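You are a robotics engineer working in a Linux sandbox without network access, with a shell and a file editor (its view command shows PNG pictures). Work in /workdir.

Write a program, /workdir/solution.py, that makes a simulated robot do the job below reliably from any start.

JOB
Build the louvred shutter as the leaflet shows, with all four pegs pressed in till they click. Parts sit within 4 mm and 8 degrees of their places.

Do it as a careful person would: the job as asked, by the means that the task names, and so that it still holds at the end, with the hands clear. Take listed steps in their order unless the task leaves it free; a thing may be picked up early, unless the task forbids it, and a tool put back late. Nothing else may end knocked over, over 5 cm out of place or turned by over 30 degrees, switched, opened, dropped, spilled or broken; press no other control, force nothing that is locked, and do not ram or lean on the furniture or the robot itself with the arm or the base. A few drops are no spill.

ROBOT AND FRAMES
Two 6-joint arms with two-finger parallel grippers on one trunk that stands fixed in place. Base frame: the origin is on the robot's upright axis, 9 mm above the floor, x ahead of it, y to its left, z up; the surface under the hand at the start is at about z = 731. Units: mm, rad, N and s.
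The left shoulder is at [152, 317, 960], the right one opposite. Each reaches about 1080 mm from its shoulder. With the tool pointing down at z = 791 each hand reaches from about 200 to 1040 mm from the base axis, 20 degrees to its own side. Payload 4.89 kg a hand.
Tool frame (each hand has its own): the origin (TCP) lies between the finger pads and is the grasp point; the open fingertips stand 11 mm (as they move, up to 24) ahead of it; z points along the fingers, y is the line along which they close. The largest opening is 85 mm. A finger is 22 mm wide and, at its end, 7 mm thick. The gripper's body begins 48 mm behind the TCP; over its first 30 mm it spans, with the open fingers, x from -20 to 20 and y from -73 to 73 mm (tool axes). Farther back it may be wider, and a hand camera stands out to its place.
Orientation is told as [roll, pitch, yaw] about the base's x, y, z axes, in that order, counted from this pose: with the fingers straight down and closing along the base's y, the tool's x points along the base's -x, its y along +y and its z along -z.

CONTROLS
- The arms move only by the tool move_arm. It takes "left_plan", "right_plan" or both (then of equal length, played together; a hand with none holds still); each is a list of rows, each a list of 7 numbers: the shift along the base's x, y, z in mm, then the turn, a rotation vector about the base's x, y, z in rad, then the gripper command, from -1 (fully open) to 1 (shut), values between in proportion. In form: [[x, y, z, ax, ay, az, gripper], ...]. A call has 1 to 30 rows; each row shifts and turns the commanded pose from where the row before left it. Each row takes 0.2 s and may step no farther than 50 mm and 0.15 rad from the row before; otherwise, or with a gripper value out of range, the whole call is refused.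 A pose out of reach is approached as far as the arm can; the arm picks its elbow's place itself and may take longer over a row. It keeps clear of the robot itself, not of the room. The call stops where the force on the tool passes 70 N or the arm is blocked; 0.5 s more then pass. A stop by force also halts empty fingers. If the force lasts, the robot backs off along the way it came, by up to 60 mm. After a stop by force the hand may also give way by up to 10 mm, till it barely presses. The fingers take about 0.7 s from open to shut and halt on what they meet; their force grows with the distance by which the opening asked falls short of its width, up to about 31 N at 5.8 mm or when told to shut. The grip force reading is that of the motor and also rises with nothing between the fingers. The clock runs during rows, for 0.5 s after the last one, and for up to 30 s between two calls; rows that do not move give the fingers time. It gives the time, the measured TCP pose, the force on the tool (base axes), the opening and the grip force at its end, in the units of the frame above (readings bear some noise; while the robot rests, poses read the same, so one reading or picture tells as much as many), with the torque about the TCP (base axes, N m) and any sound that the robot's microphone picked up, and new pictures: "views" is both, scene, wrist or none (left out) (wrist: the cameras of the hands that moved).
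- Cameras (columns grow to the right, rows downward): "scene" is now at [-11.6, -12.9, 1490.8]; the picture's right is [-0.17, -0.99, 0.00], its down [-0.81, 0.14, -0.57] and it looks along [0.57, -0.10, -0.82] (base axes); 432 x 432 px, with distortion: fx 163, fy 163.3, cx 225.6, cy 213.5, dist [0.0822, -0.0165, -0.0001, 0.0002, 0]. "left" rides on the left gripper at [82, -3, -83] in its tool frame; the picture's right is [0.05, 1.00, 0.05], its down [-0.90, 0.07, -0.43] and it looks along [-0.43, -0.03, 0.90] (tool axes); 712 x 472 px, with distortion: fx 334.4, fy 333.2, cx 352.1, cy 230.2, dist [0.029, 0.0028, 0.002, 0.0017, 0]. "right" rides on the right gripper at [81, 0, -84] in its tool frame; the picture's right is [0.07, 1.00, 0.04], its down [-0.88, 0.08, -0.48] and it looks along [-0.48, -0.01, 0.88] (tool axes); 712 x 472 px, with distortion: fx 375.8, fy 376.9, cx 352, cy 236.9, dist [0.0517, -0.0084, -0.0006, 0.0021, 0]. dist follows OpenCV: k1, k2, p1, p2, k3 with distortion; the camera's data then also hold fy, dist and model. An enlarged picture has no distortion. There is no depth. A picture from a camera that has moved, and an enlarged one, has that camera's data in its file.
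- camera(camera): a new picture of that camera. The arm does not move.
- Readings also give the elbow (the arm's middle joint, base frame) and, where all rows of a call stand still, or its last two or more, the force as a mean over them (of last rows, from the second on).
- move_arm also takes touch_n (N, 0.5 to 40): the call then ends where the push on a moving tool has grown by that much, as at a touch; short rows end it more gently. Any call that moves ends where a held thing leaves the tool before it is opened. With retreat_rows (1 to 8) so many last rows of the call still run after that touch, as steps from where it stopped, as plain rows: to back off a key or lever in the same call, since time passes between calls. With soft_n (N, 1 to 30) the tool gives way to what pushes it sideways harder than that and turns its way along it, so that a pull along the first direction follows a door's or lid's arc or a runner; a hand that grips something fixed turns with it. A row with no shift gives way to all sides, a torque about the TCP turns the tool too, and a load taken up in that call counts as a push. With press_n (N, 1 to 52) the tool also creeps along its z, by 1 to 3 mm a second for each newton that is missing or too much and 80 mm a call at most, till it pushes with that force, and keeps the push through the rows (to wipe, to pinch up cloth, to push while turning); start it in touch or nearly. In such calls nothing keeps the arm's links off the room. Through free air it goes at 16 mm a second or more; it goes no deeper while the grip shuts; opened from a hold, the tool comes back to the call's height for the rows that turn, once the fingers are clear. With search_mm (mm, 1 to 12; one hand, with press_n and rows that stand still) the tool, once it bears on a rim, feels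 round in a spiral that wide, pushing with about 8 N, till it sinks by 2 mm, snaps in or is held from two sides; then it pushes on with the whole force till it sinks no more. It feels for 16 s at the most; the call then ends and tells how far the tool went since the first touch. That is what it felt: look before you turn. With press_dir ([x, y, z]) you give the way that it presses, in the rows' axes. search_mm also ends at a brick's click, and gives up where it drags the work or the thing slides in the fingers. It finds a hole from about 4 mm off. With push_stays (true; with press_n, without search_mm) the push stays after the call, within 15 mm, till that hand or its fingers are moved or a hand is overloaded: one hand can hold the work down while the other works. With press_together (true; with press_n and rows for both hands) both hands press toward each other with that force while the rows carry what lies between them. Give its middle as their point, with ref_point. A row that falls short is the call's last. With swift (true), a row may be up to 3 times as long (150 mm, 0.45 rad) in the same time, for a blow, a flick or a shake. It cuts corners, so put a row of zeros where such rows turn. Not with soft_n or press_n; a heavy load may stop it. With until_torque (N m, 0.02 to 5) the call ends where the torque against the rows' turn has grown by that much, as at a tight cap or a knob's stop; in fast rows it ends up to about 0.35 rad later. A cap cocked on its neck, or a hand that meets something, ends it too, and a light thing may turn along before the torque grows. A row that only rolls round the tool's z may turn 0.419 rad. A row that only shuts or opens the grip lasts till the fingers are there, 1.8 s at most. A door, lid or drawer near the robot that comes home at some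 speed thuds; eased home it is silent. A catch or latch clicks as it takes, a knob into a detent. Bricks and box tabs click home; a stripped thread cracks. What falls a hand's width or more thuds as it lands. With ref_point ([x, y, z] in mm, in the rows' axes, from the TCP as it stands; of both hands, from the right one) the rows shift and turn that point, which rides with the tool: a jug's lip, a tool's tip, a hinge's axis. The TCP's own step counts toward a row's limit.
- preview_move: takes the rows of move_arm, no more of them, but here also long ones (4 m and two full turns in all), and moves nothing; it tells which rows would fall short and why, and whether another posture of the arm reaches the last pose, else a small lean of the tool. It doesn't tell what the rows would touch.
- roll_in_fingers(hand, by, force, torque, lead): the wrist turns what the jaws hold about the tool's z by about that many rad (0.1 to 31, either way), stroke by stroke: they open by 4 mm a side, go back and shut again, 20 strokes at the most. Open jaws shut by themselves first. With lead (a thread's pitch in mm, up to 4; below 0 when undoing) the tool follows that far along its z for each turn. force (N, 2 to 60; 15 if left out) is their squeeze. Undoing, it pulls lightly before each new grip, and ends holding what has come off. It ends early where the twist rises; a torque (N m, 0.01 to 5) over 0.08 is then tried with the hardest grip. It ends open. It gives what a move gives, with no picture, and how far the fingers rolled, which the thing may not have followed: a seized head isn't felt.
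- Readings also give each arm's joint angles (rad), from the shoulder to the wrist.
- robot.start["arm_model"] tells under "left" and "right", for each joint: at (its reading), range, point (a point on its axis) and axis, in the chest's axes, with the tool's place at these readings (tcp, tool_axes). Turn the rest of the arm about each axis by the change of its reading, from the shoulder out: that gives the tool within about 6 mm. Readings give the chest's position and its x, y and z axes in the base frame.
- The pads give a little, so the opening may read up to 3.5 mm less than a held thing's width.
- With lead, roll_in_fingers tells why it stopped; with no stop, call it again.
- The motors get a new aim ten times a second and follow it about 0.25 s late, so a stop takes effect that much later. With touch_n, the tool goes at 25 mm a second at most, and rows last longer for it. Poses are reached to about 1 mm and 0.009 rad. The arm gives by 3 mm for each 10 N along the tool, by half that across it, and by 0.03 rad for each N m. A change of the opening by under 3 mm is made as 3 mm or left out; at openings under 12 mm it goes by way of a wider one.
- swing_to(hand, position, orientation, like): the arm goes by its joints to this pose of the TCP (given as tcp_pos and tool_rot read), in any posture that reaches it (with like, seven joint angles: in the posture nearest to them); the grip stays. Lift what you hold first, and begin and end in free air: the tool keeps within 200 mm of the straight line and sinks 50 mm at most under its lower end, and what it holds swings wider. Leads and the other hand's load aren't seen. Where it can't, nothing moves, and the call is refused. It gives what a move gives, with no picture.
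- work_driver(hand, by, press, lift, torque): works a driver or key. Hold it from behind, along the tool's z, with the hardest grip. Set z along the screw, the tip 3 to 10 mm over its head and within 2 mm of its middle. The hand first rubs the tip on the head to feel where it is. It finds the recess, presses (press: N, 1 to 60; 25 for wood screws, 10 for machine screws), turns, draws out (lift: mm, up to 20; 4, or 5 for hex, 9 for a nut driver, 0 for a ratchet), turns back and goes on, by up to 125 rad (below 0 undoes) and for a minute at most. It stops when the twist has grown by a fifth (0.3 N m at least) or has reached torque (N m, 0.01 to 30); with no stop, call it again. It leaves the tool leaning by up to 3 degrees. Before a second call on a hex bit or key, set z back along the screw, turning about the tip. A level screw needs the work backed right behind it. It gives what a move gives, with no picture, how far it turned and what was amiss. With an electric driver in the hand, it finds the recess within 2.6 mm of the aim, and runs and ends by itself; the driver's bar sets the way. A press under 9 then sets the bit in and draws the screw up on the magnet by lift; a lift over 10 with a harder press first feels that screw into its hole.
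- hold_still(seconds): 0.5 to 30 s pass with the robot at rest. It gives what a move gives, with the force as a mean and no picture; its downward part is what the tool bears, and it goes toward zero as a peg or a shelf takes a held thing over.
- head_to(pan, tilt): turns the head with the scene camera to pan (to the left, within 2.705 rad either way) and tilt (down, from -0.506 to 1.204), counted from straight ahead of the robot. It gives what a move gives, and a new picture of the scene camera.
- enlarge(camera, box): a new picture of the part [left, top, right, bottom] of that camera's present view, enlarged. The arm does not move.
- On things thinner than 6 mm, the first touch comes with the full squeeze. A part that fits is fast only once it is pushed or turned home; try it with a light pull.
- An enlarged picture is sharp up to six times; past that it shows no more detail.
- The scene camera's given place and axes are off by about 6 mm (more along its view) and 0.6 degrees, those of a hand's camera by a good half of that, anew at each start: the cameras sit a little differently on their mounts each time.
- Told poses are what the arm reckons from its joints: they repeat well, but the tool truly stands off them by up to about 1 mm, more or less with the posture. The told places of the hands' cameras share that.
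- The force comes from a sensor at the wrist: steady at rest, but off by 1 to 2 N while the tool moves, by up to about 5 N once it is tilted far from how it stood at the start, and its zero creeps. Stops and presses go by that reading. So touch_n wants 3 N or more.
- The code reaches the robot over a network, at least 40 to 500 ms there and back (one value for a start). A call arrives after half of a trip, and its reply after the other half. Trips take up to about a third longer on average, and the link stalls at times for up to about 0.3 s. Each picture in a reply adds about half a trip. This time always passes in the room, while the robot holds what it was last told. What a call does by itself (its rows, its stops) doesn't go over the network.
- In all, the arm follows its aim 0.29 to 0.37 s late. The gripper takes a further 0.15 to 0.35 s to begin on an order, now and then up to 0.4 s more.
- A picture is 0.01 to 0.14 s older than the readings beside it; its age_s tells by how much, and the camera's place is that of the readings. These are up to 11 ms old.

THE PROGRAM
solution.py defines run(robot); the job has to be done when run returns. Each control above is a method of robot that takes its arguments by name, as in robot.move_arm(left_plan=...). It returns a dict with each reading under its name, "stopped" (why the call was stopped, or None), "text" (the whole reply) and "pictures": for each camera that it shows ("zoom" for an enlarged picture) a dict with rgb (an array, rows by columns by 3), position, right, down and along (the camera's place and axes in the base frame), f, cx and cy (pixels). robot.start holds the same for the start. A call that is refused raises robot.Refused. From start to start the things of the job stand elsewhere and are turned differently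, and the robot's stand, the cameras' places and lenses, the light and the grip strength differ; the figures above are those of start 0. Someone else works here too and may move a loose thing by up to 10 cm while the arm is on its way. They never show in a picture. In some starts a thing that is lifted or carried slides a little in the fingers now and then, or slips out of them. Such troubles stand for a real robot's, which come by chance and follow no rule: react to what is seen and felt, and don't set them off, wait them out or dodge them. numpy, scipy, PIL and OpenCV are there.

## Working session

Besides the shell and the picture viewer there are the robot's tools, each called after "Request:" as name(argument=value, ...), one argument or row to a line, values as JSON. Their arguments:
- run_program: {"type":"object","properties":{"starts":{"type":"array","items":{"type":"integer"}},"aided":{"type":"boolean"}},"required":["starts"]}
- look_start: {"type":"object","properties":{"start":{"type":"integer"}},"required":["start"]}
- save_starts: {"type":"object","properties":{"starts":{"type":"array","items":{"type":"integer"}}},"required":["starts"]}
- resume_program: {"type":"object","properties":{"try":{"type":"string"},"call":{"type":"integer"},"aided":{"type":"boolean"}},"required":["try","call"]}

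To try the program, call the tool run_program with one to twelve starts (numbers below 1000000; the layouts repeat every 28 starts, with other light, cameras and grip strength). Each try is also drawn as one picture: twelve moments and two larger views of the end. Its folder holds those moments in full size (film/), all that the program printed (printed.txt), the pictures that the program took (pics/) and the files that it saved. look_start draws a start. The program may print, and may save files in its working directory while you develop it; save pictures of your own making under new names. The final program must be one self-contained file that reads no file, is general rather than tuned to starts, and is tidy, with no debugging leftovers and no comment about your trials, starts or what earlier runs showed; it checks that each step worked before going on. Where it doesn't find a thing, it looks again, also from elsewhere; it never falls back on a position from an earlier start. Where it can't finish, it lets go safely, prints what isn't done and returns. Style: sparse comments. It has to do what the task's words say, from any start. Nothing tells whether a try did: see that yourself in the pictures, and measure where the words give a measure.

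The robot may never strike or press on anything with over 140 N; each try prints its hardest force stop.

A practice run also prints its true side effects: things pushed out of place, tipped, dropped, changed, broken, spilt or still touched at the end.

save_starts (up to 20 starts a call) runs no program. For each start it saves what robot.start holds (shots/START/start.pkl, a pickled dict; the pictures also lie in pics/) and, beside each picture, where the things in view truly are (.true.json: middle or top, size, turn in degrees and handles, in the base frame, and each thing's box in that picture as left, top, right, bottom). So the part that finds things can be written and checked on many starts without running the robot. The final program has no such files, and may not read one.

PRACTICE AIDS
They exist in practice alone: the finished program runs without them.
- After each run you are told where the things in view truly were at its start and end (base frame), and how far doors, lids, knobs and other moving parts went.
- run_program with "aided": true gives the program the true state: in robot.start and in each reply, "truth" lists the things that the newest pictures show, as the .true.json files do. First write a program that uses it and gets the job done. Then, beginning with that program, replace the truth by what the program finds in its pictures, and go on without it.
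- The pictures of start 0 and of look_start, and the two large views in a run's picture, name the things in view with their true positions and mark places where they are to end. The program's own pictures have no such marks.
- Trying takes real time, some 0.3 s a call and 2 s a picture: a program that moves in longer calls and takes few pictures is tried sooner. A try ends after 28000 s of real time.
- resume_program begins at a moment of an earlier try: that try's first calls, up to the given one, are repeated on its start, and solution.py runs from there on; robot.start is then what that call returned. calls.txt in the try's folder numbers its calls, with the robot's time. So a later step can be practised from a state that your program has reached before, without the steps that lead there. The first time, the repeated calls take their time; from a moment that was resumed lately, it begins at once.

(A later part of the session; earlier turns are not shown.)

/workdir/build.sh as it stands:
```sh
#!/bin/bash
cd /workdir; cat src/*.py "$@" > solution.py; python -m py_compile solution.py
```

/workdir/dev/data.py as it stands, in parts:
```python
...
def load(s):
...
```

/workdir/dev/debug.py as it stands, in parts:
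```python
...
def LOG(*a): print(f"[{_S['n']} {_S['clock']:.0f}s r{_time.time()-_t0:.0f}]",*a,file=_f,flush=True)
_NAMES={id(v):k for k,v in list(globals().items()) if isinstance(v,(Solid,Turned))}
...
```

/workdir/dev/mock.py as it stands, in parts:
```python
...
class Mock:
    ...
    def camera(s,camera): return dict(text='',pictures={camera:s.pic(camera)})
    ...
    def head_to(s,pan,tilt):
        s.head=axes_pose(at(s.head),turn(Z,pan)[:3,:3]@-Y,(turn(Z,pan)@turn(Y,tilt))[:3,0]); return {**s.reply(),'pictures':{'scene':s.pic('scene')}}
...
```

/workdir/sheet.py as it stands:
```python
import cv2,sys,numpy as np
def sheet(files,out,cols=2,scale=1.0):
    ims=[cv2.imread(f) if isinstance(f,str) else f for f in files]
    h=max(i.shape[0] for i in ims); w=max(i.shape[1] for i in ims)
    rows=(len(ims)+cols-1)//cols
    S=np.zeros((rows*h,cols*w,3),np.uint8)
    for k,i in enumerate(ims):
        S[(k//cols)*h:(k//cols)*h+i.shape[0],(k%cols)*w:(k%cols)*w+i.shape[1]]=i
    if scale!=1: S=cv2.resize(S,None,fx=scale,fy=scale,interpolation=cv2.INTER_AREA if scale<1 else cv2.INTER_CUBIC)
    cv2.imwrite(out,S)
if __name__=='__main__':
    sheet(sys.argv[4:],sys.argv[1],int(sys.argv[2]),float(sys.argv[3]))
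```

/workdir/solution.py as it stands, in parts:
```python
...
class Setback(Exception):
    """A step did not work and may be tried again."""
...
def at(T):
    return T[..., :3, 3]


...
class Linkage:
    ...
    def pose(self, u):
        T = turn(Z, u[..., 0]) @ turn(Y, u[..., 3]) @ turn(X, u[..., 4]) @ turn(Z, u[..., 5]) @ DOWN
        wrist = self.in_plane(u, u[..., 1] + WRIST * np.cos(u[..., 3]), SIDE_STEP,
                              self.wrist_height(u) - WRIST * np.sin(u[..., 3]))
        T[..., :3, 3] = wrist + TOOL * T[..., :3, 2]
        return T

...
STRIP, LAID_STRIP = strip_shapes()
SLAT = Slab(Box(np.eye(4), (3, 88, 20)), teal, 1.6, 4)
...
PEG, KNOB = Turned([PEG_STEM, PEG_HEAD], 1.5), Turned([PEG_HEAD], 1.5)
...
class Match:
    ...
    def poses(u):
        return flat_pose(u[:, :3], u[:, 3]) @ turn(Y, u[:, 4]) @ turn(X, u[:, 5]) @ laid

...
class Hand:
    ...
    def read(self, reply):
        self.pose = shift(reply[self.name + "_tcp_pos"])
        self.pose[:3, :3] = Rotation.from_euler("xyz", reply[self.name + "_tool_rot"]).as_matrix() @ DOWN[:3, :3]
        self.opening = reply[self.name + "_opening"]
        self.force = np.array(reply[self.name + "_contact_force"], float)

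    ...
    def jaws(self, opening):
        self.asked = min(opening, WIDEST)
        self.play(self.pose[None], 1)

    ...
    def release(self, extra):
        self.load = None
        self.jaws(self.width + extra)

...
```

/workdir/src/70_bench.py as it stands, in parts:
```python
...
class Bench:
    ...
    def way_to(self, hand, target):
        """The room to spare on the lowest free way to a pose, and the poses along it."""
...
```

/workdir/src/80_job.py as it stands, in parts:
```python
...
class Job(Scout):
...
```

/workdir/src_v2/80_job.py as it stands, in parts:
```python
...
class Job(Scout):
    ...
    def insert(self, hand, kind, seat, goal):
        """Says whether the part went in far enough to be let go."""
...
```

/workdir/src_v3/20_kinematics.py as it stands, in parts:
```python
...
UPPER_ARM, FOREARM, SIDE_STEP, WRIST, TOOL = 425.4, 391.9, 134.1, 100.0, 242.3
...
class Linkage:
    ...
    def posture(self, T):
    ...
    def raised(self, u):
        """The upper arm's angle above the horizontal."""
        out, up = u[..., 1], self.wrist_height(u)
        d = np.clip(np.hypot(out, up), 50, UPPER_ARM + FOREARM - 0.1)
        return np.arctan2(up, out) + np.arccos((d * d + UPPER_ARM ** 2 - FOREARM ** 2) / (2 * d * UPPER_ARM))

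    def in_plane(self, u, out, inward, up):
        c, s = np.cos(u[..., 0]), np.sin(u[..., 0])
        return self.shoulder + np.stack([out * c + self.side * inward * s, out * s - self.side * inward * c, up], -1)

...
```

```bash
cd /workdir && ls dev/x*; cat > dev/xdrop.py <<'E'


# practice only: lets go of some parts in mid-carry, to exercise the recovery
_D=dict(left=None,rng=None)
_take0,_play0=Hand.take,Hand.play
def _take(self,part,width):
    _take0(self,part,width)
    if _D['rng'] is None: _D['rng']=np.random.default_rng(int(abs(self.camera.lens.focal[0])*1000))
    if _sys._getframe(1).f_code.co_name=='pick' and _S['job'].setbacks<2:
        _D['left']=int(_D['rng'].integers(3,20)) if _D['rng'].random()<{SLAT:.27,STRIP:.5,PEG:.35}[part.shape] else None
def _play(self,poses,rest=0,**k):
    if self.load and _D['left'] is not None:
        if 'touch_n' in k: _D['left']=None
        elif len(poses)>=_D['left']:
            n,_D['left']=_D['left'],None
            _play0(self,poses[:n]); LOG('DROP',_NAMES[id(self.load)],at(self.pose@self.hold)-_S['job'].table*Z)
            self.release(5); self.jaws(0); self.lost_at=at(self.pose)
            raise Setback('let go for practice')
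        else: _D['left']-=len(poses)
    return _play0(self,poses,rest,**k)
Hand.take,Hand.play=_take,_play
E
./build.sh dev/debug.py dev/xdrop.py; python -c "import ast;ast.parse(open('solution.py').read())"
```

```text
dev/x0.npy
dev/x1.py
```

Request:
run_program(
  starts=[336,337,338,340,341,342,344,345,349,350,351,352],
  aided=true,
)

```text
start 336: the program ran to its end; ended at 1013 s after 510 calls; force stops 0; side effects: none; picture: runs/020_start336/film.png
truly, at the start (base frame, mm): white shutter frame middle [745.0, -117.0, 761.0], turned -104.0 degrees; teal slat middle [861.0, 320.0, 768.0], turned 83.0 degrees; teal slat middle [856.0, 284.0, 768.0], turned 83.0 degrees; teal slat middle [852.0, 249.0, 768.0], turned 83.0 degrees; teal slat middle [847.0, 213.0, 768.0], turned 83.0 degrees; teal slat middle [843.0, 177.0, 768.0], turned 83.0 degrees; teal slat middle [838.0, 141.0, 768.0], turned 83.0 degrees; teal slat middle [833.0, 106.0, 768.0], turned 83.0 degrees; teal slat middle [829.0, 70.0, 768.0], turned 83.0 degrees; white cover strip middle [719.0, -363.0, 762.0], turned 162.0 degrees; white cover strip middle [726.0, -441.0, 762.0], turned 168.0 degrees; wooden peg middle [882.0, -546.0, 746.0], turned -158.0 degrees; wooden peg middle [664.0, -493.0, 769.0], turned -67.0 degrees; wooden peg middle [720.0, -513.0, 769.0], turned 133.0 degrees; wooden peg middle [537.0, -420.0, 746.0], turned 125.0 degrees; peg board middle [710.0, -451.0, 756.0], turned -109.0 degrees
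truly, at the end (base frame, mm): white shutter frame middle [746.0, -115.0, 761.0], turned -104.0 degrees; teal slat middle [743.0, -129.0, 760.0], turned 76.0 degrees; teal slat middle [764.0, -41.0, 760.0], turned 76.0 degrees; teal slat middle [773.0, -12.0, 760.0], turned 76.0 degrees; teal slat middle [756.0, -70.0, 760.0], turned 76.0 degrees; teal slat middle [750.0, -100.0, 760.0], turned 76.0 degrees; teal slat middle [720.0, -216.0, 760.0], turned 76.0 degrees; teal slat middle [727.0, -187.0, 760.0], turned 76.0 degrees; teal slat middle [734.0, -157.0, 760.0], turned 76.0 degrees; white cover strip middle [652.0, -92.0, 786.0], turned -104.0 degrees; white cover strip middle [738.0, -299.0, 744.0], turned 166.0 degrees; wooden peg middle [882.0, -546.0, 746.0], turned -158.0 degrees; wooden peg middle [664.0, -493.0, 769.0], turned -67.0 degrees; wooden peg middle [720.0, -513.0, 769.0], turned 133.0 degrees; wooden peg middle [537.0, -420.0, 746.0], turned 125.0 degrees; folded red t-shirt middle [879.0, 600.0, 769.0], turned -100.0 degrees
Stopped: no strip can be gripped.
Not done: 1 of the 2 strips.
Not done: 4 of the 4 pegs.

start 337: the program ran to its end; ended at 46 s after 23 calls; force stops 0; side effects: none; picture: runs/020_start337/film.png
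truly, at the start (base frame, mm): white shutter frame middle [887.0, 226.0, 761.0], turned -79.0 degrees; teal slat middle [715.0, 670.0, 768.0], turned 121.0 degrees; teal slat middle [734.0, 639.0, 768.0], turned 121.0 degrees; teal slat middle [752.0, 609.0, 768.0], turned 121.0 degrees; teal slat middle [771.0, 578.0, 768.0], turned 121.0 degrees; teal slat middle [789.0, 547.0, 768.0], turned 121.0 degrees; teal slat middle [808.0, 516.0, 768.0], turned 121.0 degrees; teal slat middle [826.0, 485.0, 768.0], turned 121.0 degrees; teal slat middle [844.0, 454.0, 768.0], turned 121.0 degrees; white cover strip middle [910.0, -16.0, 762.0], turned -168.0 degrees; white cover strip middle [914.0, -89.0, 762.0], turned -175.0 degrees; wooden peg middle [740.0, -11.0, 746.0], turned -119.0 degrees
truly, at the end (base frame, mm): white shutter frame middle [887.0, 226.0, 761.0], turned -79.0 degrees; teal slat middle [715.0, 670.0, 768.0], turned 121.0 degrees; teal slat middle [734.0, 639.0, 768.0], turned 121.0 degrees; teal slat middle [752.0, 609.0, 768.0], turned 121.0 degrees; teal slat middle [771.0, 578.0, 768.0], turned 121.0 degrees; teal slat middle [789.0, 547.0, 768.0], turned 121.0 degrees; teal slat middle [808.0, 516.0, 768.0], turned 121.0 degrees; teal slat middle [826.0, 485.0, 768.0], turned 121.0 degrees; teal slat middle [844.0, 454.0, 768.0], turned 121.0 degrees; white cover strip middle [910.0, -16.0, 762.0], turned -168.0 degrees; white cover strip middle [914.0, -89.0, 762.0], turned -175.0 degrees; folded red t-shirt middle [659.0, 940.0, 769.0], turned -76.0 degrees; folded red t-shirt middle [671.0, 935.0, 748.0], turned -79.0 degrees; slat board middle [780.0, 562.0, 750.0], turned -59.0 degrees; pink wrapped soap middle [903.0, 919.0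, 748.0], turned -102.0 degrees
Stopped: stopped in row 4 (right hand): the arm was blocked; the commanded pose is now the measured one.
Not done: 8 of the 8 slats.
Not done: 2 of the 2 strips.
Not done: 4 of the 4 pegs.

start 338: the program ran to its end; ended at 1655 s after 745 calls; force stops 0; side effects: none; picture: runs/020_start338/film.png
truly, at the start (base frame, mm): white shutter frame middle [844.0, -66.0, 764.0], turned -99.0 degrees; teal slat middle [694.0, -328.0, 771.0], turned 166.0 degrees; teal slat middle [729.0, -337.0, 771.0], turned 166.0 degrees; teal slat middle [764.0, -346.0, 771.0], turned 166.0 degrees; teal slat middle [799.0, -355.0, 771.0], turned 166.0 degrees; teal slat middle [834.0, -364.0, 771.0], turned 166.0 degrees; teal slat middle [868.0, -373.0, 771.0], turned 166.0 degrees; teal slat middle [903.0, -382.0, 771.0], turned 166.0 degrees; teal slat middle [938.0, -391.0, 771.0], turned 166.0 degrees; white cover strip middle [1001.0, 226.0, 765.0], turned 72.0 degrees; white cover strip middle [930.0, 269.0, 765.0], turned 74.0 degrees; wooden peg middle [837.0, 319.0, 759.0], turned 153.0 degrees; wooden peg middle [878.0, 316.0, 772.0], turned 144.0 degrees; wooden peg middle [861.0, 259.0, 772.0], turned 30.0 degrees; wooden peg middle [765.0, -447.0, 759.0], turned -142.0 degrees; slat board middle [816.0, -360.0, 753.0], turned -14.0 degrees
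truly, at the end (base frame, mm): white shutter frame middle [843.0, -67.0, 764.0], turned -98.0 degrees; teal slat middle [832.0, -140.0, 763.0], turned 82.0 degrees; teal slat middle [846.0, -52.0, 763.0], turned 82.0 degrees; teal slat middle [849.0, -21.0, 763.0], turned 82.0 degrees; teal slat middle [837.0, -111.0, 763.0], turned 82.0 degrees; teal slat middle [828.0, -170.0, 763.0], turned -98.0 degrees; teal slat middle [858.0, 38.0, 763.0], turned 82.0 degrees; teal slat middle [841.0, -81.0, 763.0], turned 82.0 degrees; teal slat middle [854.0, 8.0, 763.0], turned 82.0 degrees; white cover strip middle [748.0, -53.0, 789.0], turned -98.0 degrees; white cover strip middle [938.0, -80.0, 789.0], turned -98.0 degrees; wooden peg middle [953.0, 18.0, 790.0], turned 132.0 degrees; wooden peg middle [734.0, -152.0, 790.0], turned 105.0 degrees; wooden peg middle [763.0, 46.0, 790.0], turned -68.0 degrees; wooden peg middle [924.0, -179.0, 790.0], turned -171.0 degrees; folded red t-shirt middle [911.0, 701.0, 772.0], turned -95.0 degrees

start 340: the program ran to its end; ended at 4901 s after 1990 calls; force stops 0; side effects: sh peg3 on the floor; picture: runs/020_start340/film.png
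truly, at the start (base frame, mm): white shutter frame middle [764.0, -314.0, 759.0], turned -109.0 degrees; teal slat middle [863.0, 145.0, 766.0], turned 72.0 degrees; teal slat middle [852.0, 111.0, 766.0], turned 72.0 degrees; teal slat middle [841.0, 77.0, 766.0], turned 72.0 degrees; teal slat middle [830.0, 42.0, 766.0], turned 72.0 degrees; teal slat middle [819.0, 8.0, 766.0], turned 72.0 degrees; teal slat middle [808.0, -26.0, 766.0], turned 72.0 degrees; teal slat middle [797.0, -61.0, 766.0], turned 72.0 degrees; teal slat middle [787.0, -95.0, 766.0], turned 72.0 degrees; white cover strip middle [700.0, -524.0, 760.0], turned -26.0 degrees; white cover strip middle [652.0, -589.0, 760.0], turned 162.0 degrees; wooden peg middle [566.0, -370.0, 744.0], turned 154.0 degrees; wooden peg middle [609.0, -646.0, 767.0], turned 59.0 degrees; wooden peg middle [670.0, -653.0, 768.0], turned 80.0 degrees; wooden peg middle [560.0, -420.0, 744.0], turned -108.0 degrees; peg board middle [667.0, -591.0, 754.0], turned -116.0 degrees
truly, at the end (base frame, mm): white shutter frame middle [765.0, -315.0, 759.0], turned -110.0 degrees; teal slat middle [760.0, -328.0, 759.0], turned 70.0 degrees; teal slat middle [800.0, -215.0, 759.0], turned 70.0 degrees; teal slat middle [790.0, -243.0, 759.0], turned 70.0 degrees; teal slat middle [770.0, -300.0, 759.0], turned 70.0 degrees; teal slat middle [739.0, -384.0, 759.0], turned 70.0 degrees; teal slat middle [750.0, -356.0, 759.0], turned -110.0 degrees; teal slat middle [781.0, -272.0, 759.0], turned -110.0 degrees; teal slat middle [730.0, -413.0, 759.0], turned 70.0 degrees; white cover strip middle [675.0, -283.0, 784.0], turned 70.0 degrees; white cover strip middle [855.0, -346.0, 784.0], turned 70.0 degrees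; peg board middle [667.0, -591.0, 754.0], turned -116.0 degrees; folded red t-shirt middle [893.0, 443.0, 768.0], turned -103.0 degrees; folded red t-shirt middle [902.0, 433.0, 746.0], turned -106.0 degrees
Stopped: no peg was found.
Not done: 1 of the 4 pegs.

start 341: the program ran to its end; ended at 1753 s after 734 calls; force stops 0; side effects: none; picture: runs/020_start341/film.png
truly, at the start (base frame, mm): white shutter frame middle [794.0, -71.0, 772.0], turned -86.0 degrees; teal slat middle [781.0, 405.0, 779.0], turned 81.0 degrees; teal slat middle [775.0, 369.0, 779.0], turned 81.0 degrees; teal slat middle [769.0, 334.0, 779.0], turned 81.0 degrees; teal slat middle [763.0, 298.0, 779.0], turned 81.0 degrees; teal slat middle [758.0, 263.0, 779.0], turned 81.0 degrees; teal slat middle [752.0, 227.0, 779.0], turned 81.0 degrees; teal slat middle [746.0, 192.0, 779.0], turned 81.0 degrees; teal slat middle [740.0, 156.0, 779.0], turned 81.0 degrees; white cover strip middle [709.0, -273.0, 773.0], turned 166.0 degrees; white cover strip middle [750.0, -363.0, 773.0], turned 179.0 degrees; wooden peg middle [631.0, -438.0, 767.0], turned -56.0 degrees; wooden peg middle [732.0, -410.0, 780.0], turned -72.0 degrees; wooden peg middle [792.0, -407.0, 780.0], turned 126.0 degrees; wooden peg middle [800.0, -481.0, 757.0], turned 121.0 degrees; peg board middle [759.0, -354.0, 767.0], turned -87.0 degrees
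truly, at the end (base frame, mm): white shutter frame middle [794.0, -67.0, 772.0], turned -86.0 degrees; teal slat middle [849.0, 352.0, 752.0], turned -15.0 degrees; teal slat middle [790.0, -21.0, 771.0], turned 94.0 degrees; teal slat middle [799.0, -141.0, 771.0], turned -86.0 degrees; teal slat middle [789.0, 9.0, 771.0], turned 94.0 degrees; teal slat middle [787.0, 38.0, 771.0], turned 94.0 degrees; teal slat middle [792.0, -51.0, 771.0], turned 94.0 degrees; teal slat middle [795.0, -81.0, 771.0], turned 94.0 degrees; teal slat middle [798.0, -111.0, 771.0], turned 94.0 degrees; white cover strip middle [709.0, -273.0, 773.0], turned 166.0 degrees; white cover strip middle [750.0, -363.0, 773.0], turned 179.0 degrees; wooden peg middle [631.0, -438.0, 767.0], turned -56.0 degrees; wooden peg middle [800.0, -481.0, 757.0], turned 121.0 degrees; folded red t-shirt middle [741.0, 688.0, 780.0], turned -89.0 degrees; folded red t-shirt middle [751.0, 680.0, 759.0], turned -92.0 degrees; green soap dish middle [931.0, 753.0, 757.0], turned -84.0 degrees
Stopped: the grip missed.
Not done: 1 of the 8 slats.
Not done: 2 of the 2 strips.
Not done: 4 of the 4 pegs.

start 342: the program ran to its end; ended at 1652 s after 731 calls; force stops 0; side effects: none; picture: runs/020_start342/film.png
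truly, at the start (base frame, mm): white shutter frame middle [807.0, -14.0, 760.0], turned -72.0 degrees; teal slat middle [725.0, 445.0, 767.0], turned 109.0 degrees; teal slat middle [736.0, 411.0, 767.0], turned 109.0 degrees; teal slat middle [748.0, 377.0, 767.0], turned 109.0 degrees; teal slat middle [760.0, 343.0, 767.0], turned 109.0 degrees; teal slat middle [771.0, 309.0, 767.0], turned 109.0 degrees; teal slat middle [783.0, 275.0, 767.0], turned 109.0 degrees; teal slat middle [795.0, 241.0, 767.0], turned 109.0 degrees; teal slat middle [806.0, 207.0, 767.0], turned 109.0 degrees; white cover strip middle [851.0, -261.0, 761.0], turned -157.0 degrees; white cover strip middle [864.0, -324.0, 761.0], turned -159.0 degrees; wooden peg middle [761.0, -429.0, 748.0], turned -165.0 degrees; wooden peg middle [878.0, -392.0, 768.0], turned 115.0 degrees; wooden peg middle [941.0, -393.0, 767.0], turned 1.0 degrees; slat board middle [765.0, 326.0, 749.0], turned -71.0 degrees
truly, at the end (base frame, mm): white shutter frame middle [811.0, -12.0, 760.0], turned -73.0 degrees; teal slat middle [797.0, 31.0, 759.0], turned 107.0 degrees; teal slat middle [779.0, 89.0, 759.0], turned 107.0 degrees; teal slat middle [806.0, 3.0, 759.0], turned 107.0 degrees; teal slat middle [788.0, 60.0, 759.0], turned 107.0 degrees; teal slat middle [823.0, -55.0, 759.0], turned 107.0 degrees; teal slat middle [815.0, -26.0, 759.0], turned 107.0 degrees; teal slat middle [842.0, -112.0, 759.0], turned 107.0 degrees; teal slat middle [833.0, -83.0, 759.0], turned 107.0 degrees; white cover strip middle [903.0, 16.0, 785.0], turned -73.0 degrees; white cover strip middle [719.0, -41.0, 785.0], turned -73.0 degrees; wooden peg middle [932.0, -80.0, 786.0], turned -158.0 degrees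; wooden peg middle [689.0, 55.0, 786.0], turned 50.0 degrees; wooden peg middle [873.0, 111.0, 786.0], turned 105.0 degrees; folded red t-shirt middle [664.0, 720.0, 768.0], turned -79.0 degrees; folded red t-shirt middle [676.0, 714.0, 747.0], turned -81.0 degrees

start 344: the program ran to its end; ended at 1277 s after 573 calls; force stops 0; side effects: none; picture: runs/020_start344/film.png
truly, at the start (base frame, mm): white shutter frame middle [765.0, -219.0, 768.0], turned -92.0 degrees; teal slat middle [847.0, 248.0, 775.0], turned 86.0 degrees; teal slat middle [844.0, 212.0, 775.0], turned 86.0 degrees; teal slat middle [842.0, 176.0, 775.0], turned 86.0 degrees; teal slat middle [839.0, 140.0, 775.0], turned 86.0 degrees; teal slat middle [837.0, 104.0, 775.0], turned 86.0 degrees; teal slat middle [835.0, 68.0, 775.0], turned 86.0 degrees; teal slat middle [832.0, 32.0, 775.0], turned 86.0 degrees; teal slat middle [830.0, -4.0, 775.0], turned 86.0 degrees; white cover strip middle [761.0, -447.0, 769.0], turned -11.0 degrees; white cover strip middle [722.0, -518.0, 769.0], turned 177.0 degrees; wooden peg middle [545.0, -568.0, 753.0], turned -5.0 degrees; wooden peg middle [703.0, -601.0, 776.0], turned -116.0 degrees; wooden peg middle [748.0, -567.0, 776.0], turned -63.0 degrees; wooden peg middle [853.0, -599.0, 763.0], turned -176.0 degrees; peg board middle [743.0, -530.0, 763.0], turned -96.0 degrees
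truly, at the end (base frame, mm): white shutter frame middle [765.0, -219.0, 768.0], turned -92.0 degrees; teal slat middle [768.0, -114.0, 767.0], turned 88.0 degrees; teal slat middle [760.0, -323.0, 767.0], turned -92.0 degrees; teal slat middle [767.0, -143.0, 767.0], turned 88.0 degrees; teal slat middle [762.0, -293.0, 767.0], turned 88.0 degrees; teal slat middle [767.0, -173.0, 767.0], turned 88.0 degrees; teal slat middle [765.0, -234.0, 768.0], turned -92.0 degrees; teal slat middle [766.0, -204.0, 767.0], turned 88.0 degrees; teal slat middle [763.0, -263.0, 767.0], turned 88.0 degrees; white cover strip middle [765.0, -425.0, 760.0], turned -6.0 degrees; white cover strip middle [669.0, -215.0, 793.0], turned -92.0 degrees; wooden peg middle [545.0, -568.0, 753.0], turned -5.0 degrees; wooden peg middle [703.0, -601.0, 776.0], turned -116.0 degrees; wooden peg middle [748.0, -567.0, 776.0], turned -63.0 degrees; wooden peg middle [853.0, -599.0, 763.0], turned -176.0 degrees; folded red t-shirt middle [849.0, 533.0, 776.0], turned -97.0 degrees
Stopped: no strip can be gripped.
Not done: 1 of the 2 strips.
Not done: 4 of the 4 pegs.

start 345: the program ran to its end; ended at 2703 s after 1216 calls; force stops 0; side effects: none; picture: runs/020_start345/film.png
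truly, at the start (base frame, mm): white shutter frame middle [888.0, -63.0, 763.0], turned -104.0 degrees; teal slat middle [967.0, 402.0, 770.0], turned 71.0 degrees; teal slat middle [955.0, 368.0, 770.0], turned 71.0 degrees; teal slat middle [944.0, 334.0, 770.0], turned 71.0 degrees; teal slat middle [932.0, 300.0, 770.0], turned 71.0 degrees; teal slat middle [920.0, 265.0, 770.0], turned 71.0 degrees; teal slat middle [908.0, 231.0, 770.0], turned 71.0 degrees; teal slat middle [896.0, 197.0, 770.0], turned 71.0 degrees; teal slat middle [885.0, 163.0, 770.0], turned 71.0 degrees; white cover strip middle [836.0, -267.0, 764.0], turned 165.0 degrees; white cover strip middle [810.0, -335.0, 764.0], turned 164.0 degrees; wooden peg middle [803.0, -476.0, 748.0], turned 119.0 degrees; wooden peg middle [780.0, -419.0, 770.0], turned 22.0 degrees; wooden peg middle [841.0, -407.0, 772.0], turned -101.0 degrees; wooden peg middle [660.0, -354.0, 748.0], turned 55.0 degrees; peg board middle [822.0, -347.0, 758.0], turned -101.0 degrees
truly, at the end (base frame, mm): white shutter frame middle [887.0, -64.0, 763.0], turned -104.0 degrees; teal slat middle [860.0, -165.0, 763.0], turned -104.0 degrees; teal slat middle [868.0, -136.0, 763.0], turned -104.0 degrees; teal slat middle [883.0, -78.0, 763.0], turned -104.0 degrees; teal slat middle [876.0, -107.0, 763.0], turned 76.0 degrees; teal slat middle [891.0, -49.0, 763.0], turned 76.0 degrees; teal slat middle [899.0, -20.0, 763.0], turned 76.0 degrees; teal slat middle [914.0, 38.0, 763.0], turned 76.0 degrees; teal slat middle [906.0, 9.0, 763.0], turned 76.0 degrees; white cover strip middle [848.0, -235.0, 765.0], turned 166.0 degrees; white cover strip middle [794.0, -41.0, 788.0], turned -104.0 degrees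; wooden peg middle [803.0, -476.0, 748.0], turned 119.0 degrees; folded red t-shirt middle [976.0, 691.0, 772.0], turned -100.0 degrees; folded red t-shirt middle [985.0, 681.0, 750.0], turned -102.0 degrees
Stopped: no strip was found.
Not done: 1 of the 2 strips.
Not done: 4 of the 4 pegs.

start 349: the program ran to its end; ended at 4380 s after 2007 calls; force stops 0; side effects: sh peg3 on the floor; picture: runs/020_start349/film.png
truly, at the start (base frame, mm): white shutter frame middle [833.0, 24.0, 756.0], turned 20.0 degrees; teal slat middle [700.0, 473.0, 763.0], turned 102.0 degrees; teal slat middle [707.0, 437.0, 763.0], turned -78.0 degrees; teal slat middle [715.0, 402.0, 763.0], turned 102.0 degrees; teal slat middle [722.0, 367.0, 763.0], turned 102.0 degrees; teal slat middle [729.0, 331.0, 763.0], turned 102.0 degrees; teal slat middle [736.0, 296.0, 763.0], turned 102.0 degrees; teal slat middle [744.0, 261.0, 763.0], turned 102.0 degrees; teal slat middle [751.0, 226.0, 763.0], turned 102.0 degrees; white cover strip middle [836.0, -166.0, 757.0], turned -168.0 degrees; white cover strip middle [847.0, -233.0, 757.0], turned 13.0 degrees; wooden peg middle [985.0, -332.0, 741.0], turned 45.0 degrees; wooden peg middle [849.0, -277.0, 764.0], turned -89.0 degrees; wooden peg middle [918.0, -275.0, 764.0], turned -70.0 degrees; wooden peg middle [726.0, -352.0, 741.0], turned 32.0 degrees; slat board middle [726.0, 349.0, 745.0], turned -78.0 degrees
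truly, at the end (base frame, mm): white shutter frame middle [832.0, 21.0, 756.0], turned 20.0 degrees; teal slat middle [817.0, 16.0, 755.0], turned 20.0 degrees; teal slat middle [930.0, 57.0, 755.0], turned 20.0 degrees; teal slat middle [761.0, -5.0, 755.0], turned 20.0 degrees; teal slat middle [873.0, 37.0, 755.0], turned 20.0 degrees; teal slat middle [789.0, 5.0, 755.0], turned 20.0 degrees; teal slat middle [733.0, -15.0, 755.0], turned 20.0 degrees; teal slat middle [901.0, 47.0, 755.0], turned 20.0 degrees; teal slat middle [845.0, 26.0, 755.0], turned 20.0 degrees; white cover strip middle [865.0, -69.0, 781.0], turned -160.0 degrees; white cover strip middle [799.0, 112.0, 781.0], turned 20.0 degrees; wooden peg middle [670.0, -447.0, 1.0], turned 133.0 degrees; folded red t-shirt middle [615.0, 761.0, 764.0], turned -76.0 degrees; folded red t-shirt middle [627.0, 756.0, 743.0], turned -79.0 degrees; pink wrapped soap middle [812.0, 680.0, 743.0], turned -58.0 degrees; green soap dish middle [817.0, 843.0, 741.0], turned -94.0 degrees
truly, parts that move: brown gift mailer right front ear turns from 90 (shut) to 0 (open) degrees: -0 at the start, -0 to -0 on the way, -0 at the end
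Stopped: the grip missed.
Not done: 1 of the 4 pegs.

start 350: the program ran to its end; ended at 731 s after 349 calls; force stops 0; side effects: none; picture: runs/020_start350/film.png
truly, at the start (base frame, mm): white shutter frame middle [886.0, -42.0, 772.0], turned -72.0 degrees; teal slat middle [755.0, 416.0, 779.0], turned 99.0 degrees; teal slat middle [760.0, 380.0, 779.0], turned 99.0 degrees; teal slat middle [766.0, 345.0, 779.0], turned 99.0 degrees; teal slat middle [771.0, 309.0, 779.0], turned 99.0 degrees; teal slat middle [777.0, 274.0, 779.0], turned 99.0 degrees; teal slat middle [783.0, 238.0, 779.0], turned 99.0 degrees; teal slat middle [788.0, 202.0, 779.0], turned 99.0 degrees; teal slat middle [794.0, 167.0, 779.0], turned 99.0 degrees; white cover strip middle [892.0, -247.0, 773.0], turned -163.0 degrees; white cover strip middle [900.0, -329.0, 773.0], turned -167.0 degrees; wooden peg middle [981.0, -458.0, 757.0], turned -158.0 degrees; wooden peg middle [885.0, -397.0, 780.0], turned 125.0 degrees; wooden peg middle [944.0, -384.0, 780.0], turned 155.0 degrees; wooden peg middle [1076.0, -248.0, 757.0], turned 61.0 degrees; peg board middle [902.0, -337.0, 767.0], turned -77.0 degrees
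truly, at the end (base frame, mm): white shutter frame middle [886.0, -42.0, 772.0], turned -72.0 degrees; teal slat middle [864.0, 30.0, 771.0], turned -72.0 degrees; teal slat middle [855.0, 59.0, 771.0], turned 108.0 degrees; teal slat middle [824.0, -20.0, 793.0], turned 17.0 degrees; teal slat middle [881.0, -27.0, 771.0], turned 108.0 degrees; teal slat middle [873.0, 2.0, 771.0], turned 108.0 degrees; teal slat middle [908.0, -113.0, 771.0], turned 108.0 degrees; teal slat middle [890.0, -56.0, 771.0], turned 108.0 degrees; teal slat middle [899.0, -84.0, 771.0], turned 108.0 degrees; white cover strip middle [892.0, -247.0, 773.0], turned -163.0 degrees; white cover strip middle [900.0, -329.0, 773.0], turned -167.0 degrees; wooden peg middle [981.0, -458.0, 757.0], turned -158.0 degrees; wooden peg middle [885.0, -397.0, 780.0], turned 125.0 degrees; wooden peg middle [944.0, -384.0, 780.0], turned 155.0 degrees; wooden peg middle [1076.0, -248.0, 757.0], turned 61.0 degrees; folded red t-shirt middle [622.0, 682.0, 780.0], turned -76.0 degrees
Stopped: the part does not show in the fingers.
Not done: 1 of the 8 slats.
Not done: 2 of the 2 strips.
Not done: 4 of the 4 pegs.

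start 351: the program ran to its end; ended at 1540 s after 699 calls; force stops 0; side effects: none; picture: runs/020_start351/film.png
truly, at the start (base frame, mm): white shutter frame middle [801.0, 105.0, 769.0], turned -87.0 degrees; teal slat middle [1020.0, -169.0, 776.0], turned 3.0 degrees; teal slat middle [984.0, -170.0, 776.0], turned 3.0 degrees; teal slat middle [948.0, -172.0, 776.0], turned 3.0 degrees; teal slat middle [912.0, -174.0, 776.0], turned 3.0 degrees; teal slat middle [876.0, -176.0, 776.0], turned 3.0 degrees; teal slat middle [840.0, -178.0, 776.0], turned 3.0 degrees; teal slat middle [804.0, -179.0, 776.0], turned 3.0 degrees; teal slat middle [768.0, -181.0, 776.0], turned 3.0 degrees; white cover strip middle [753.0, 430.0, 770.0], turned 106.0 degrees; white cover strip middle [826.0, 461.0, 770.0], turned 98.0 degrees; wooden peg middle [924.0, 409.0, 764.0], turned 4.0 degrees; wooden peg middle [886.0, 436.0, 777.0], turned 162.0 degrees; wooden peg middle [869.0, 494.0, 777.0], turned 41.0 degrees; wooden peg middle [974.0, -315.0, 754.0], turned -105.0 degrees; peg board middle [825.0, 450.0, 764.0], turned 16.0 degrees
truly, at the end (base frame, mm): white shutter frame middle [801.0, 105.0, 769.0], turned -87.0 degrees; teal slat middle [804.0, 61.0, 768.0], turned -87.0 degrees; teal slat middle [846.0, -77.0, 749.0], turned 25.0 degrees; teal slat middle [805.0, 31.0, 768.0], turned 93.0 degrees; teal slat middle [797.0, 211.0, 768.0], turned -87.0 degrees; teal slat middle [797.0, 181.0, 768.0], turned -87.0 degrees; teal slat middle [802.0, 91.0, 768.0], turned 93.0 degrees; teal slat middle [800.0, 121.0, 768.0], turned 93.0 degrees; teal slat middle [799.0, 150.0, 768.0], turned 93.0 degrees; white cover strip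 middle [753.0, 430.0, 770.0], turned 106.0 degrees; white cover strip middle [826.0, 461.0, 770.0], turned 98.0 degrees; wooden peg middle [974.0, -315.0, 754.0], turned -105.0 degrees; folded red t-shirt middle [750.0, 860.0, 777.0], turned -84.0 degrees; folded red t-shirt middle [761.0, 853.0, 756.0], turned -86.0 degrees; pink wrapped soap middle [951.0, 770.0, 756.0], turned -89.0 degrees
Stopped: no slat can be gripped.
Not done: 1 of the 8 slats.
Not done: 2 of the 2 strips.
Not done: 4 of the 4 pegs.

start 352: the program ran to its end; ended at 1762 s after 772 calls; force stops 0; side effects: none; picture: runs/020_start352/film.png
truly, at the start (base frame, mm): white shutter frame middle [815.0, -40.0, 768.0], turned -162.0 degrees; teal slat middle [713.0, -345.0, 775.0], turned -172.0 degrees; teal slat middle [748.0, -340.0, 775.0], turned -172.0 degrees; teal slat middle [784.0, -335.0, 775.0], turned -172.0 degrees; teal slat middle [819.0, -329.0, 775.0], turned -172.0 degrees; teal slat middle [855.0, -324.0, 775.0], turned -172.0 degrees; teal slat middle [891.0, -319.0, 775.0], turned -172.0 degrees; teal slat middle [926.0, -314.0, 775.0], turned -172.0 degrees; teal slat middle [962.0, -308.0, 775.0], turned -172.0 degrees; white cover strip middle [880.0, 307.0, 769.0], turned 90.0 degrees; white cover strip middle [802.0, 331.0, 769.0], turned 87.0 degrees; wooden peg middle [691.0, -478.0, 753.0], turned -123.0 degrees; wooden peg middle [715.0, 336.0, 774.0], turned -125.0 degrees; wooden peg middle [741.0, 280.0, 776.0], turned 13.0 degrees; wooden peg middle [826.0, -448.0, 753.0], turned -86.0 degrees; peg board middle [795.0, 313.0, 763.0], turned -177.0 degrees
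truly, at the end (base frame, mm): white shutter frame middle [817.0, -40.0, 768.0], turned -162.0 degrees; teal slat middle [747.0, -64.0, 767.0], turned 18.0 degrees; teal slat middle [718.0, -73.0, 767.0], turned 18.0 degrees; teal slat middle [832.0, -35.0, 767.0], turned 18.0 degrees; teal slat middle [860.0, -25.0, 767.0], turned 18.0 degrees; teal slat middle [804.0, -45.0, 767.0], turned 18.0 degrees; teal slat middle [775.0, -54.0, 767.0], turned 18.0 degrees; teal slat middle [889.0, -16.0, 767.0], turned -162.0 degrees; teal slat middle [918.0, -8.0, 767.0], turned 18.0 degrees; white cover strip middle [847.0, -131.0, 793.0], turned 19.0 degrees; white cover strip middle [787.0, 51.0, 793.0], turned 19.0 degrees; wooden peg middle [882.0, 82.0, 794.0], turned -152.0 degrees; wooden peg middle [753.0, -163.0, 794.0], turned -160.0 degrees; folded red t-shirt middle [753.0, 713.0, 776.0], turned -87.0 degrees; folded red t-shirt middle [764.0, 706.0, 755.0], turned -90.0 degrees; pink wrapped soap middle [971.0, 626.0, 755.0], turned -45.0 degrees
```

```bash
cd /workdir
cat runs/020_start337/log.txt | cut -c1-220 | head -20; head -30 runs/020_start337/calls.txt | tr '\n' ';'; for d in runs/020_start*; do echo "== $d"; grep -E "SETBACK|DROP" $d/log.txt | grep -v practice | sed 's/SETBACK [a-z_]* //; s/ [0-9]*s r[0-9]*\]/]/' | cut -c1-60 | awk '{k=$0; sub(/^\[[0-9]*\] /,"",k); if(k==p){printf "+"}else{printf "; %s",$0}; p=k}END{print ""}'; done
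```

```text
[3 7s r6]   ! right stopped in row 6 (right hand): the arm was blocked (forearm on something outside); the commanded pose is now the measured one ['the right forearm leant on something, up to 98 N', 'hardest press of bas
[3 7s r6] SETBACK travel stopped in row 6 (right hand): the arm was blocked (forearm on something outside); the commanded pose is now the measured one
[5 12s r10]   ! right stopped in row 3 (right hand): the arm was blocked (forearm on something outside); the commanded pose is now the measured one ['the right forearm leant on something, up to 47 N', 'hardest press of b
[5 12s r10] SETBACK travel stopped in row 3 (right hand): the arm was blocked (forearm on something outside); the commanded pose is now the measured one
[7 16s r14]   ! right stopped in row 3 (right hand): the arm was blocked (forearm on something outside); the commanded pose is now the measured one ['the right forearm leant on something, up to 77 N', 'hardest press of b
[7 16s r14] SETBACK travel stopped in row 3 (right hand): the arm was blocked (forearm on something outside); the commanded pose is now the measured one
[9 20s r17]   ! right stopped in row 3 (right hand): the arm was blocked; the commanded pose is now the measured one ['the right forearm leant on something, up to 29 N', 'hardest press of base, trunk or arm so far: 67 N'
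[9 20s r17] SETBACK travel stopped in row 3 (right hand): the arm was blocked; the commanded pose is now the measured one
[11 24s r21]   ! right stopped in row 4 (right hand): the arm was blocked; the commanded pose is now the measured one ['the right forearm leant on something, up to 51 N', 'hardest press of base, trunk or arm so far: 67 N
[11 24s r21] SETBACK travel stopped in row 4 (right hand): the arm was blocked; the commanded pose is now the measured one
[13 27s r24]   ! right stopped in row 4 (right hand): the arm was blocked; the commanded pose is now the measured one ['the right forearm leant on something, up to 34 N', 'hardest press of base, trunk or arm so far: 67 N
[13 27s r24] SETBACK travel stopped in row 4 (right hand): the arm was blocked; the commanded pose is now the measured one
[15 31s r27]   ! right stopped in row 3 (right hand): the arm was blocked; the commanded pose is now the measured one ['the right forearm leant on something, up to 33 N', 'hardest press of base, trunk or arm so far: 67 N
[15 31s r27] SETBACK travel stopped in row 3 (right hand): the arm was blocked; the commanded pose is now the measured one
[17 34s r30]   ! right stopped in row 4 (right hand): the arm was blocked; the commanded pose is now the measured one ['the right forearm leant on something, up to 43 N', 'hardest press of base, trunk or arm so far: 67 N
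[17 34s r30] SETBACK travel stopped in row 4 (right hand): the arm was blocked; the commanded pose is now the measured one
[19 38s r34]   ! right stopped in row 3 (right hand): the arm was blocked (forearm on something outside); the commanded pose is now the measured one ['the right forearm leant on something, up to 38 N', 'hardest press of 
[19 38s r34] SETBACK travel stopped in row 3 (right hand): the arm was blocked (forearm on something outside); the commanded pose is now the measured one
[21 42s r37]   ! right stopped in row 4 (right hand): the arm was blocked; the commanded pose is now the measured one ['the right forearm leant on something, up to 24 N', 'hardest press of base, trunk or arm so far: 67 N
[21 42s r37] SETBACK travel stopped in row 4 (right hand): the arm was blocked; the commanded pose is now the measured one
1 1.4 s head_to;2 4.5 s move_arm;3 7.4 s move_arm;4 9.0 s head_to;5 11.5 s move_arm;6 13.0 s head_to;7 15.5 s move_arm;8 17.0 s head_to;9 19.5 s move_arm;10 21.0 s head_to;11 23.7 s move_arm;12 25.1 s head_to;13 27.0 s move_arm;14 28.5 s head_to;15 30.9 s move_arm;16 32.4 s head_to;17 34.2 s move_arm;18 35.7 s head_to;19 38.2 s move_arm;20 39.7 s head_to;21 41.5 s move_arm;22 43.8 s move_arm;23 46.2 s move_arm;== runs/020_start336
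; [145] the frame does not show where it was; [193] a part slipped from the fingers; [213] DROP SLAT [836.2 142.3  80.3]; [293] DROP STRIP [ 726.2 -440.5   64.8]; [325] DROP STRIP [ 737.6 -340.4  105.2]; [371] the strip is not where it was; [394] the fingers met something; [417] the grip missed; [431] no strip can be gripped++++++
== runs/020_start337
; [3] stopped in row 6 (right hand): the arm was blocked (fore; [5] stopped in row 3 (right hand): the arm was blocked (fore+; [9] stopped in row 3 (right hand): the arm was blocked; the ; [11] stopped in row 4 (right hand): the arm was blocked; the+; [15] stopped in row 3 (right hand): the arm was blocked; the; [17] stopped in row 4 (right hand): the arm was blocked; the; [19] stopped in row 3 (right hand): the arm was blocked (for; [21] stopped in row 4 (right hand): the arm was blocked; the; [22] stopped in row 3 (right hand): the arm was blocked (for; [23] stopped in row 6 (right hand): the arm was blocked; the
== runs/020_start338
; [72] DROP SLAT [ 843.5 -324.7  179.7]; [151] DROP SLAT [ 794.8 -227.9  182.4]; [184] DROP SLAT [ 787.8 -176.1  100.5]; [271] DROP SLAT [ 751.3 -252.8  113.4]; [298] the slat is not where it was; [353] the grip missed++; [626] DROP PEG [838.8 319.8  49. ]
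== runs/020_start340
; [140] DROP SLAT [820.  -91.9 107. ]; [194] DROP SLAT [809.  -26.7  59.5]; [251] no slat can be gripped+; [400] stopped in row 1 (right hand): the held thing left the; [401] a part slipped from the fingers; [521] DROP PEG [ 615.8 -372.3  100.4]; [812] the grip missed; [1105] no peg was found; [1128] the grip missed; [1160] the peg is not where it was; [1297] no peg was found; [1392] the grip missed; [1536] no peg was found; [1588] the grip missed; [1716] no peg was found++
== runs/020_start341
; [52] DROP SLAT [770.8 333.6 118. ]; [106] DROP SLAT [782.4 404.1 175.2]; [280] the slat does not sit in its place; [322] DROP SLAT [ 810.5 -190.5  180.1]; [402] no slat can be gripped; [443] the grip missed++; [562] no slat can be gripped; [604] a part slipped from the fingers; [635] the grip missed+; [700] no slat can be gripped; [732] the grip missed
== runs/020_start342
; [51] DROP SLAT [755.9 351.6 176.2]; [84] a part slipped from the fingers+; [188] DROP SLAT [747.  379.9  68.8]; [273] a part slipped from the fingers; [326] DROP SLAT [835.7  70.7 166.4]; [375] the slat does not sit in its place; [509] DROP STRIP [862.4 -89.4 105.7]; [650] DROP PEG [ 798.1 -207.3   97.6]
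== runs/020_start344
; [115] DROP SLAT [834.9  69.1  89.8]; [150] DROP SLAT [850.1 179.1 176.4]; [204] DROP SLAT [834.8  62.6  62.5]; [361] a part slipped from the fingers; [398] DROP STRIP [ 740.2 -436.9  105. ]; [453] DROP STRIP [ 776.2 -405.8  108.8]; [468] no strip can be gripped++++++++
== runs/020_start345
; [151] the slat did not go in; [209] the slat does not sit in its place; [266] a part slipped from the fingers; [297] DROP SLAT [966.8 398.6  98.4]; [325] the slat is not where it was; [380] no slat can be gripped; [421] the grip missed; [467] no slat can be gripped; [482] the slat is not where it was+; [531] no slat can be gripped; [621] DROP STRIP [ 812.3 -330.1   84.5]; [670] DROP STRIP [ 835.7 -263.   275.5]; [733] no strip was found+++++; [1090] the arm fell short; [1152] no strip was found+
== runs/020_start349
; [116] a part slipped from the fingers; [200] DROP SLAT [706.8 432.9  80.8]; [221] a part slipped from the fingers+; [363] the fingers met something+++++++; [619] DROP PEG [ 919.4 -274.7   70.2]; [678] DROP PEG [ 760.3 -331.6   70.4]; [773] the peg is not where it was; [1083] no peg was found; [1161] no peg can be gripped+; [1356] no peg was found++; [1735] the grip missed; [1859] no peg was found+; [2005] the grip missed
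== runs/020_start350
; [200] DROP SLAT [820.9 266.1 163.7]; [218] the slat is not where it was++++++; [337] the part does not show in the fingers+
== runs/020_start351
; [51] DROP SLAT [ 947.7 -163.8  105.9]; [194] no slat can be gripped++; [321] DROP SLAT [835.1 -81.7  99.1]; [377] no slat can be gripped+++++++++
== runs/020_start352
; [92] DROP SLAT [ 749.7 -339.3   59.3]; [208] no slat can be gripped++; [322] the grip missed; [405] DROP STRIP [814.  285.2 107.8]; [434] DROP STRIP [880.  301.6  83.6]; [536] the frame does not show where it was; [601] DROP PEG [742.  280.8  69.2]; [657] the grip missed++
```

View /workdir/runs/020_start337/film.png

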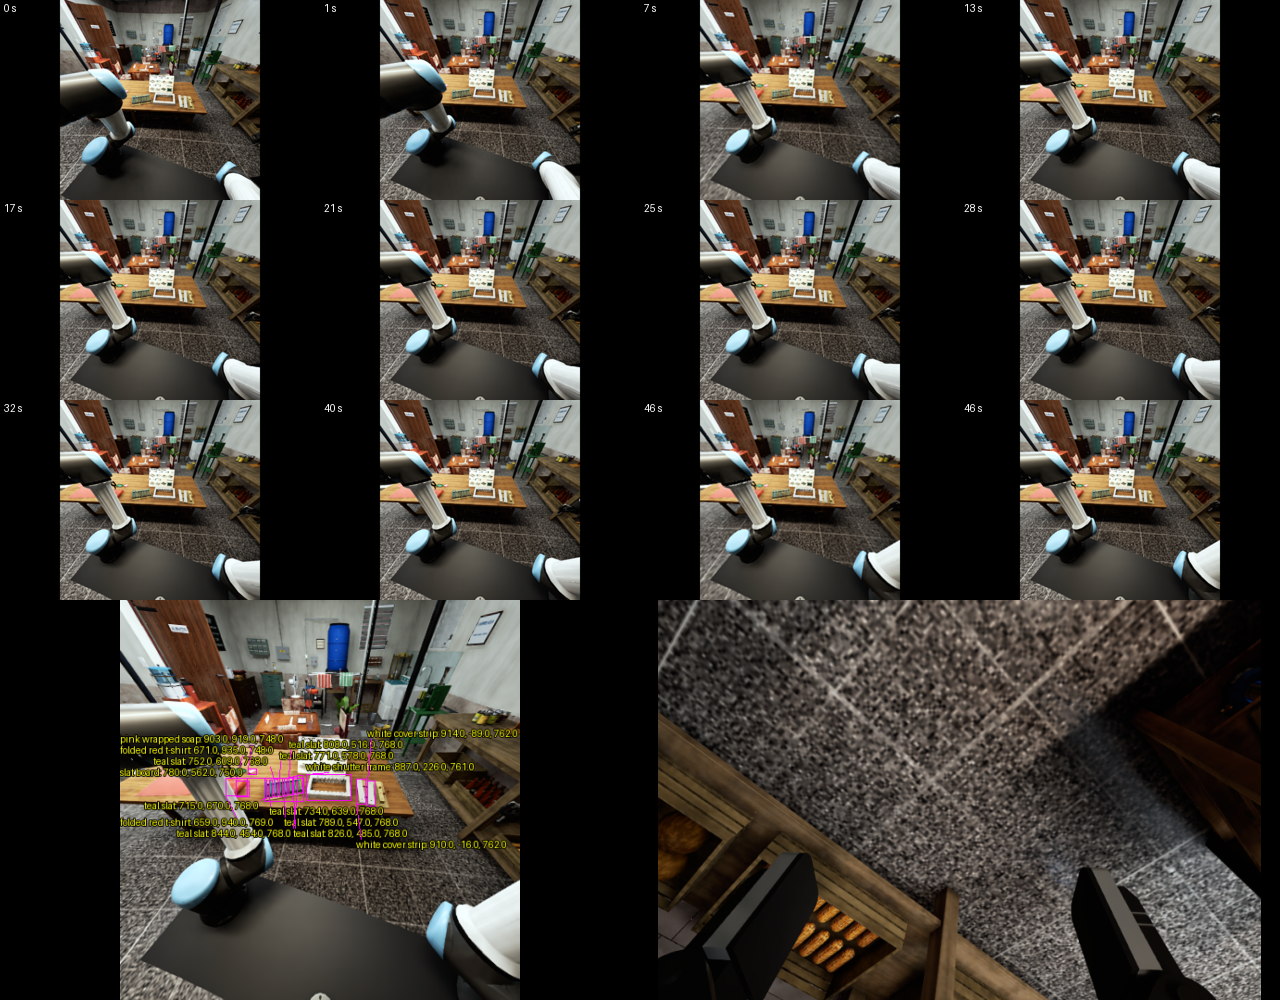

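Request:
save_starts(
  starts=[337],
)

```text
shots/337: start.pkl, pics/000_scene.true.json, pics/000_right.true.json, pics/000_left.true.json
```

```bash
cd /workdir && export OMP_NUM_THREADS=1; cat > /tmp/a.py <<'E'
import sys; sys.path.insert(0,'/workdir/dev')
from data import *
rows=[]
for f in sorted(glob.glob('shots/*/start.pkl'),key=lambda f:(int(f.split('/')[1])%28,int(f.split('/')[1]))):
    n=int(f.split('/')[1]); r=type('R',(),dict(start=pickle.load(open(f,'rb')),Refused=KeyError))(); j=Job(r)
    o=[]; worst=999
    for h in j.hands:
        u=h.linkage.posture(h.pose); e=np.array(r.start[h.name+'_elbow'])
        home=h.linkage.pose(np.array((0.5*j.bearing+h.linkage.side*.75,500,950,0,0,0)))
        _,P=j.way_to(h,home); U=h.linkage.posture(P); ra=h.linkage.raised(U)
        E=h.linkage.in_plane(U,UPPER_ARM*np.cos(ra),7,UPPER_ARM*np.sin(ra))
        o.append(f"pan{u[0]:.2f} out{u[1]:.0f} z{u[2]:.0f} roll{u[5]:.1f} el{e.round().astype(int)} minx{E[:,0].min():.0f}"); worst=min(worst,E[:,0].min())
    if worst<-45 or n%28==1: print(n,n%28,' | '.join(o))
print(len(glob.glob('shots/*/start.pkl')))
E
python /tmp/a.py
```

```text
1 1 pan0.30 out362 z1056 roll-0.3 el[  43  407 1385] minx43 | pan0.33 out465 z1024 roll-0.3 el[ 141 -385 1376] minx141
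29 1 pan0.26 out370 z1072 roll-0.3 el[  47  409 1385] minx47 | pan0.22 out549 z1024 roll-0.2 el[ 221 -377 1351] minx182
57 1 pan0.46 out414 z1050 roll-0.5 el[  93  428 1384] minx93 | pan-0.56 out542 z1021 roll0.6 el[ 200 -499 1354] minx185
337 1 pan1.11 out275 z994 roll-1.1 el[  26  335 1375] minx26 | pan-0.66 out134 z1047 roll0.7 el[-140 -258 1298] minx-140
65
```

```bash
cd /workdir && cat > solution.py <<'E'
def run(robot):
    r = robot.start
    print(r['right_tcp_pos'], r['right_elbow'], r['right_joint angles'], r['head pan, tilt'])
    robot.head_to(pan=-1.0, tilt=0.35)
    robot.head_to(pan=-2.2, tilt=0.35)
    robot.head_to(pan=1.2, tilt=0.35)
    robot.head_to(pan=2.4, tilt=0.35)
E
python - <<'E'
import pickle,glob
for n in (1,29,57,337,15,17,3,9):
    s=pickle.load(open(f'/workdir/shots/{n}/start.pkl','rb')); print(n,s['head pan, tilt'])
E
```

```text
1 [0.342, 0.738]
29 [0.25, 0.668]
57 [0.314, 0.836]
337 [0.281, 0.691]
15 [0.162, 0.785]
17 [0.325, 0.798]
3 [0.162, 0.667]
9 [-0.054, 0.607]
```

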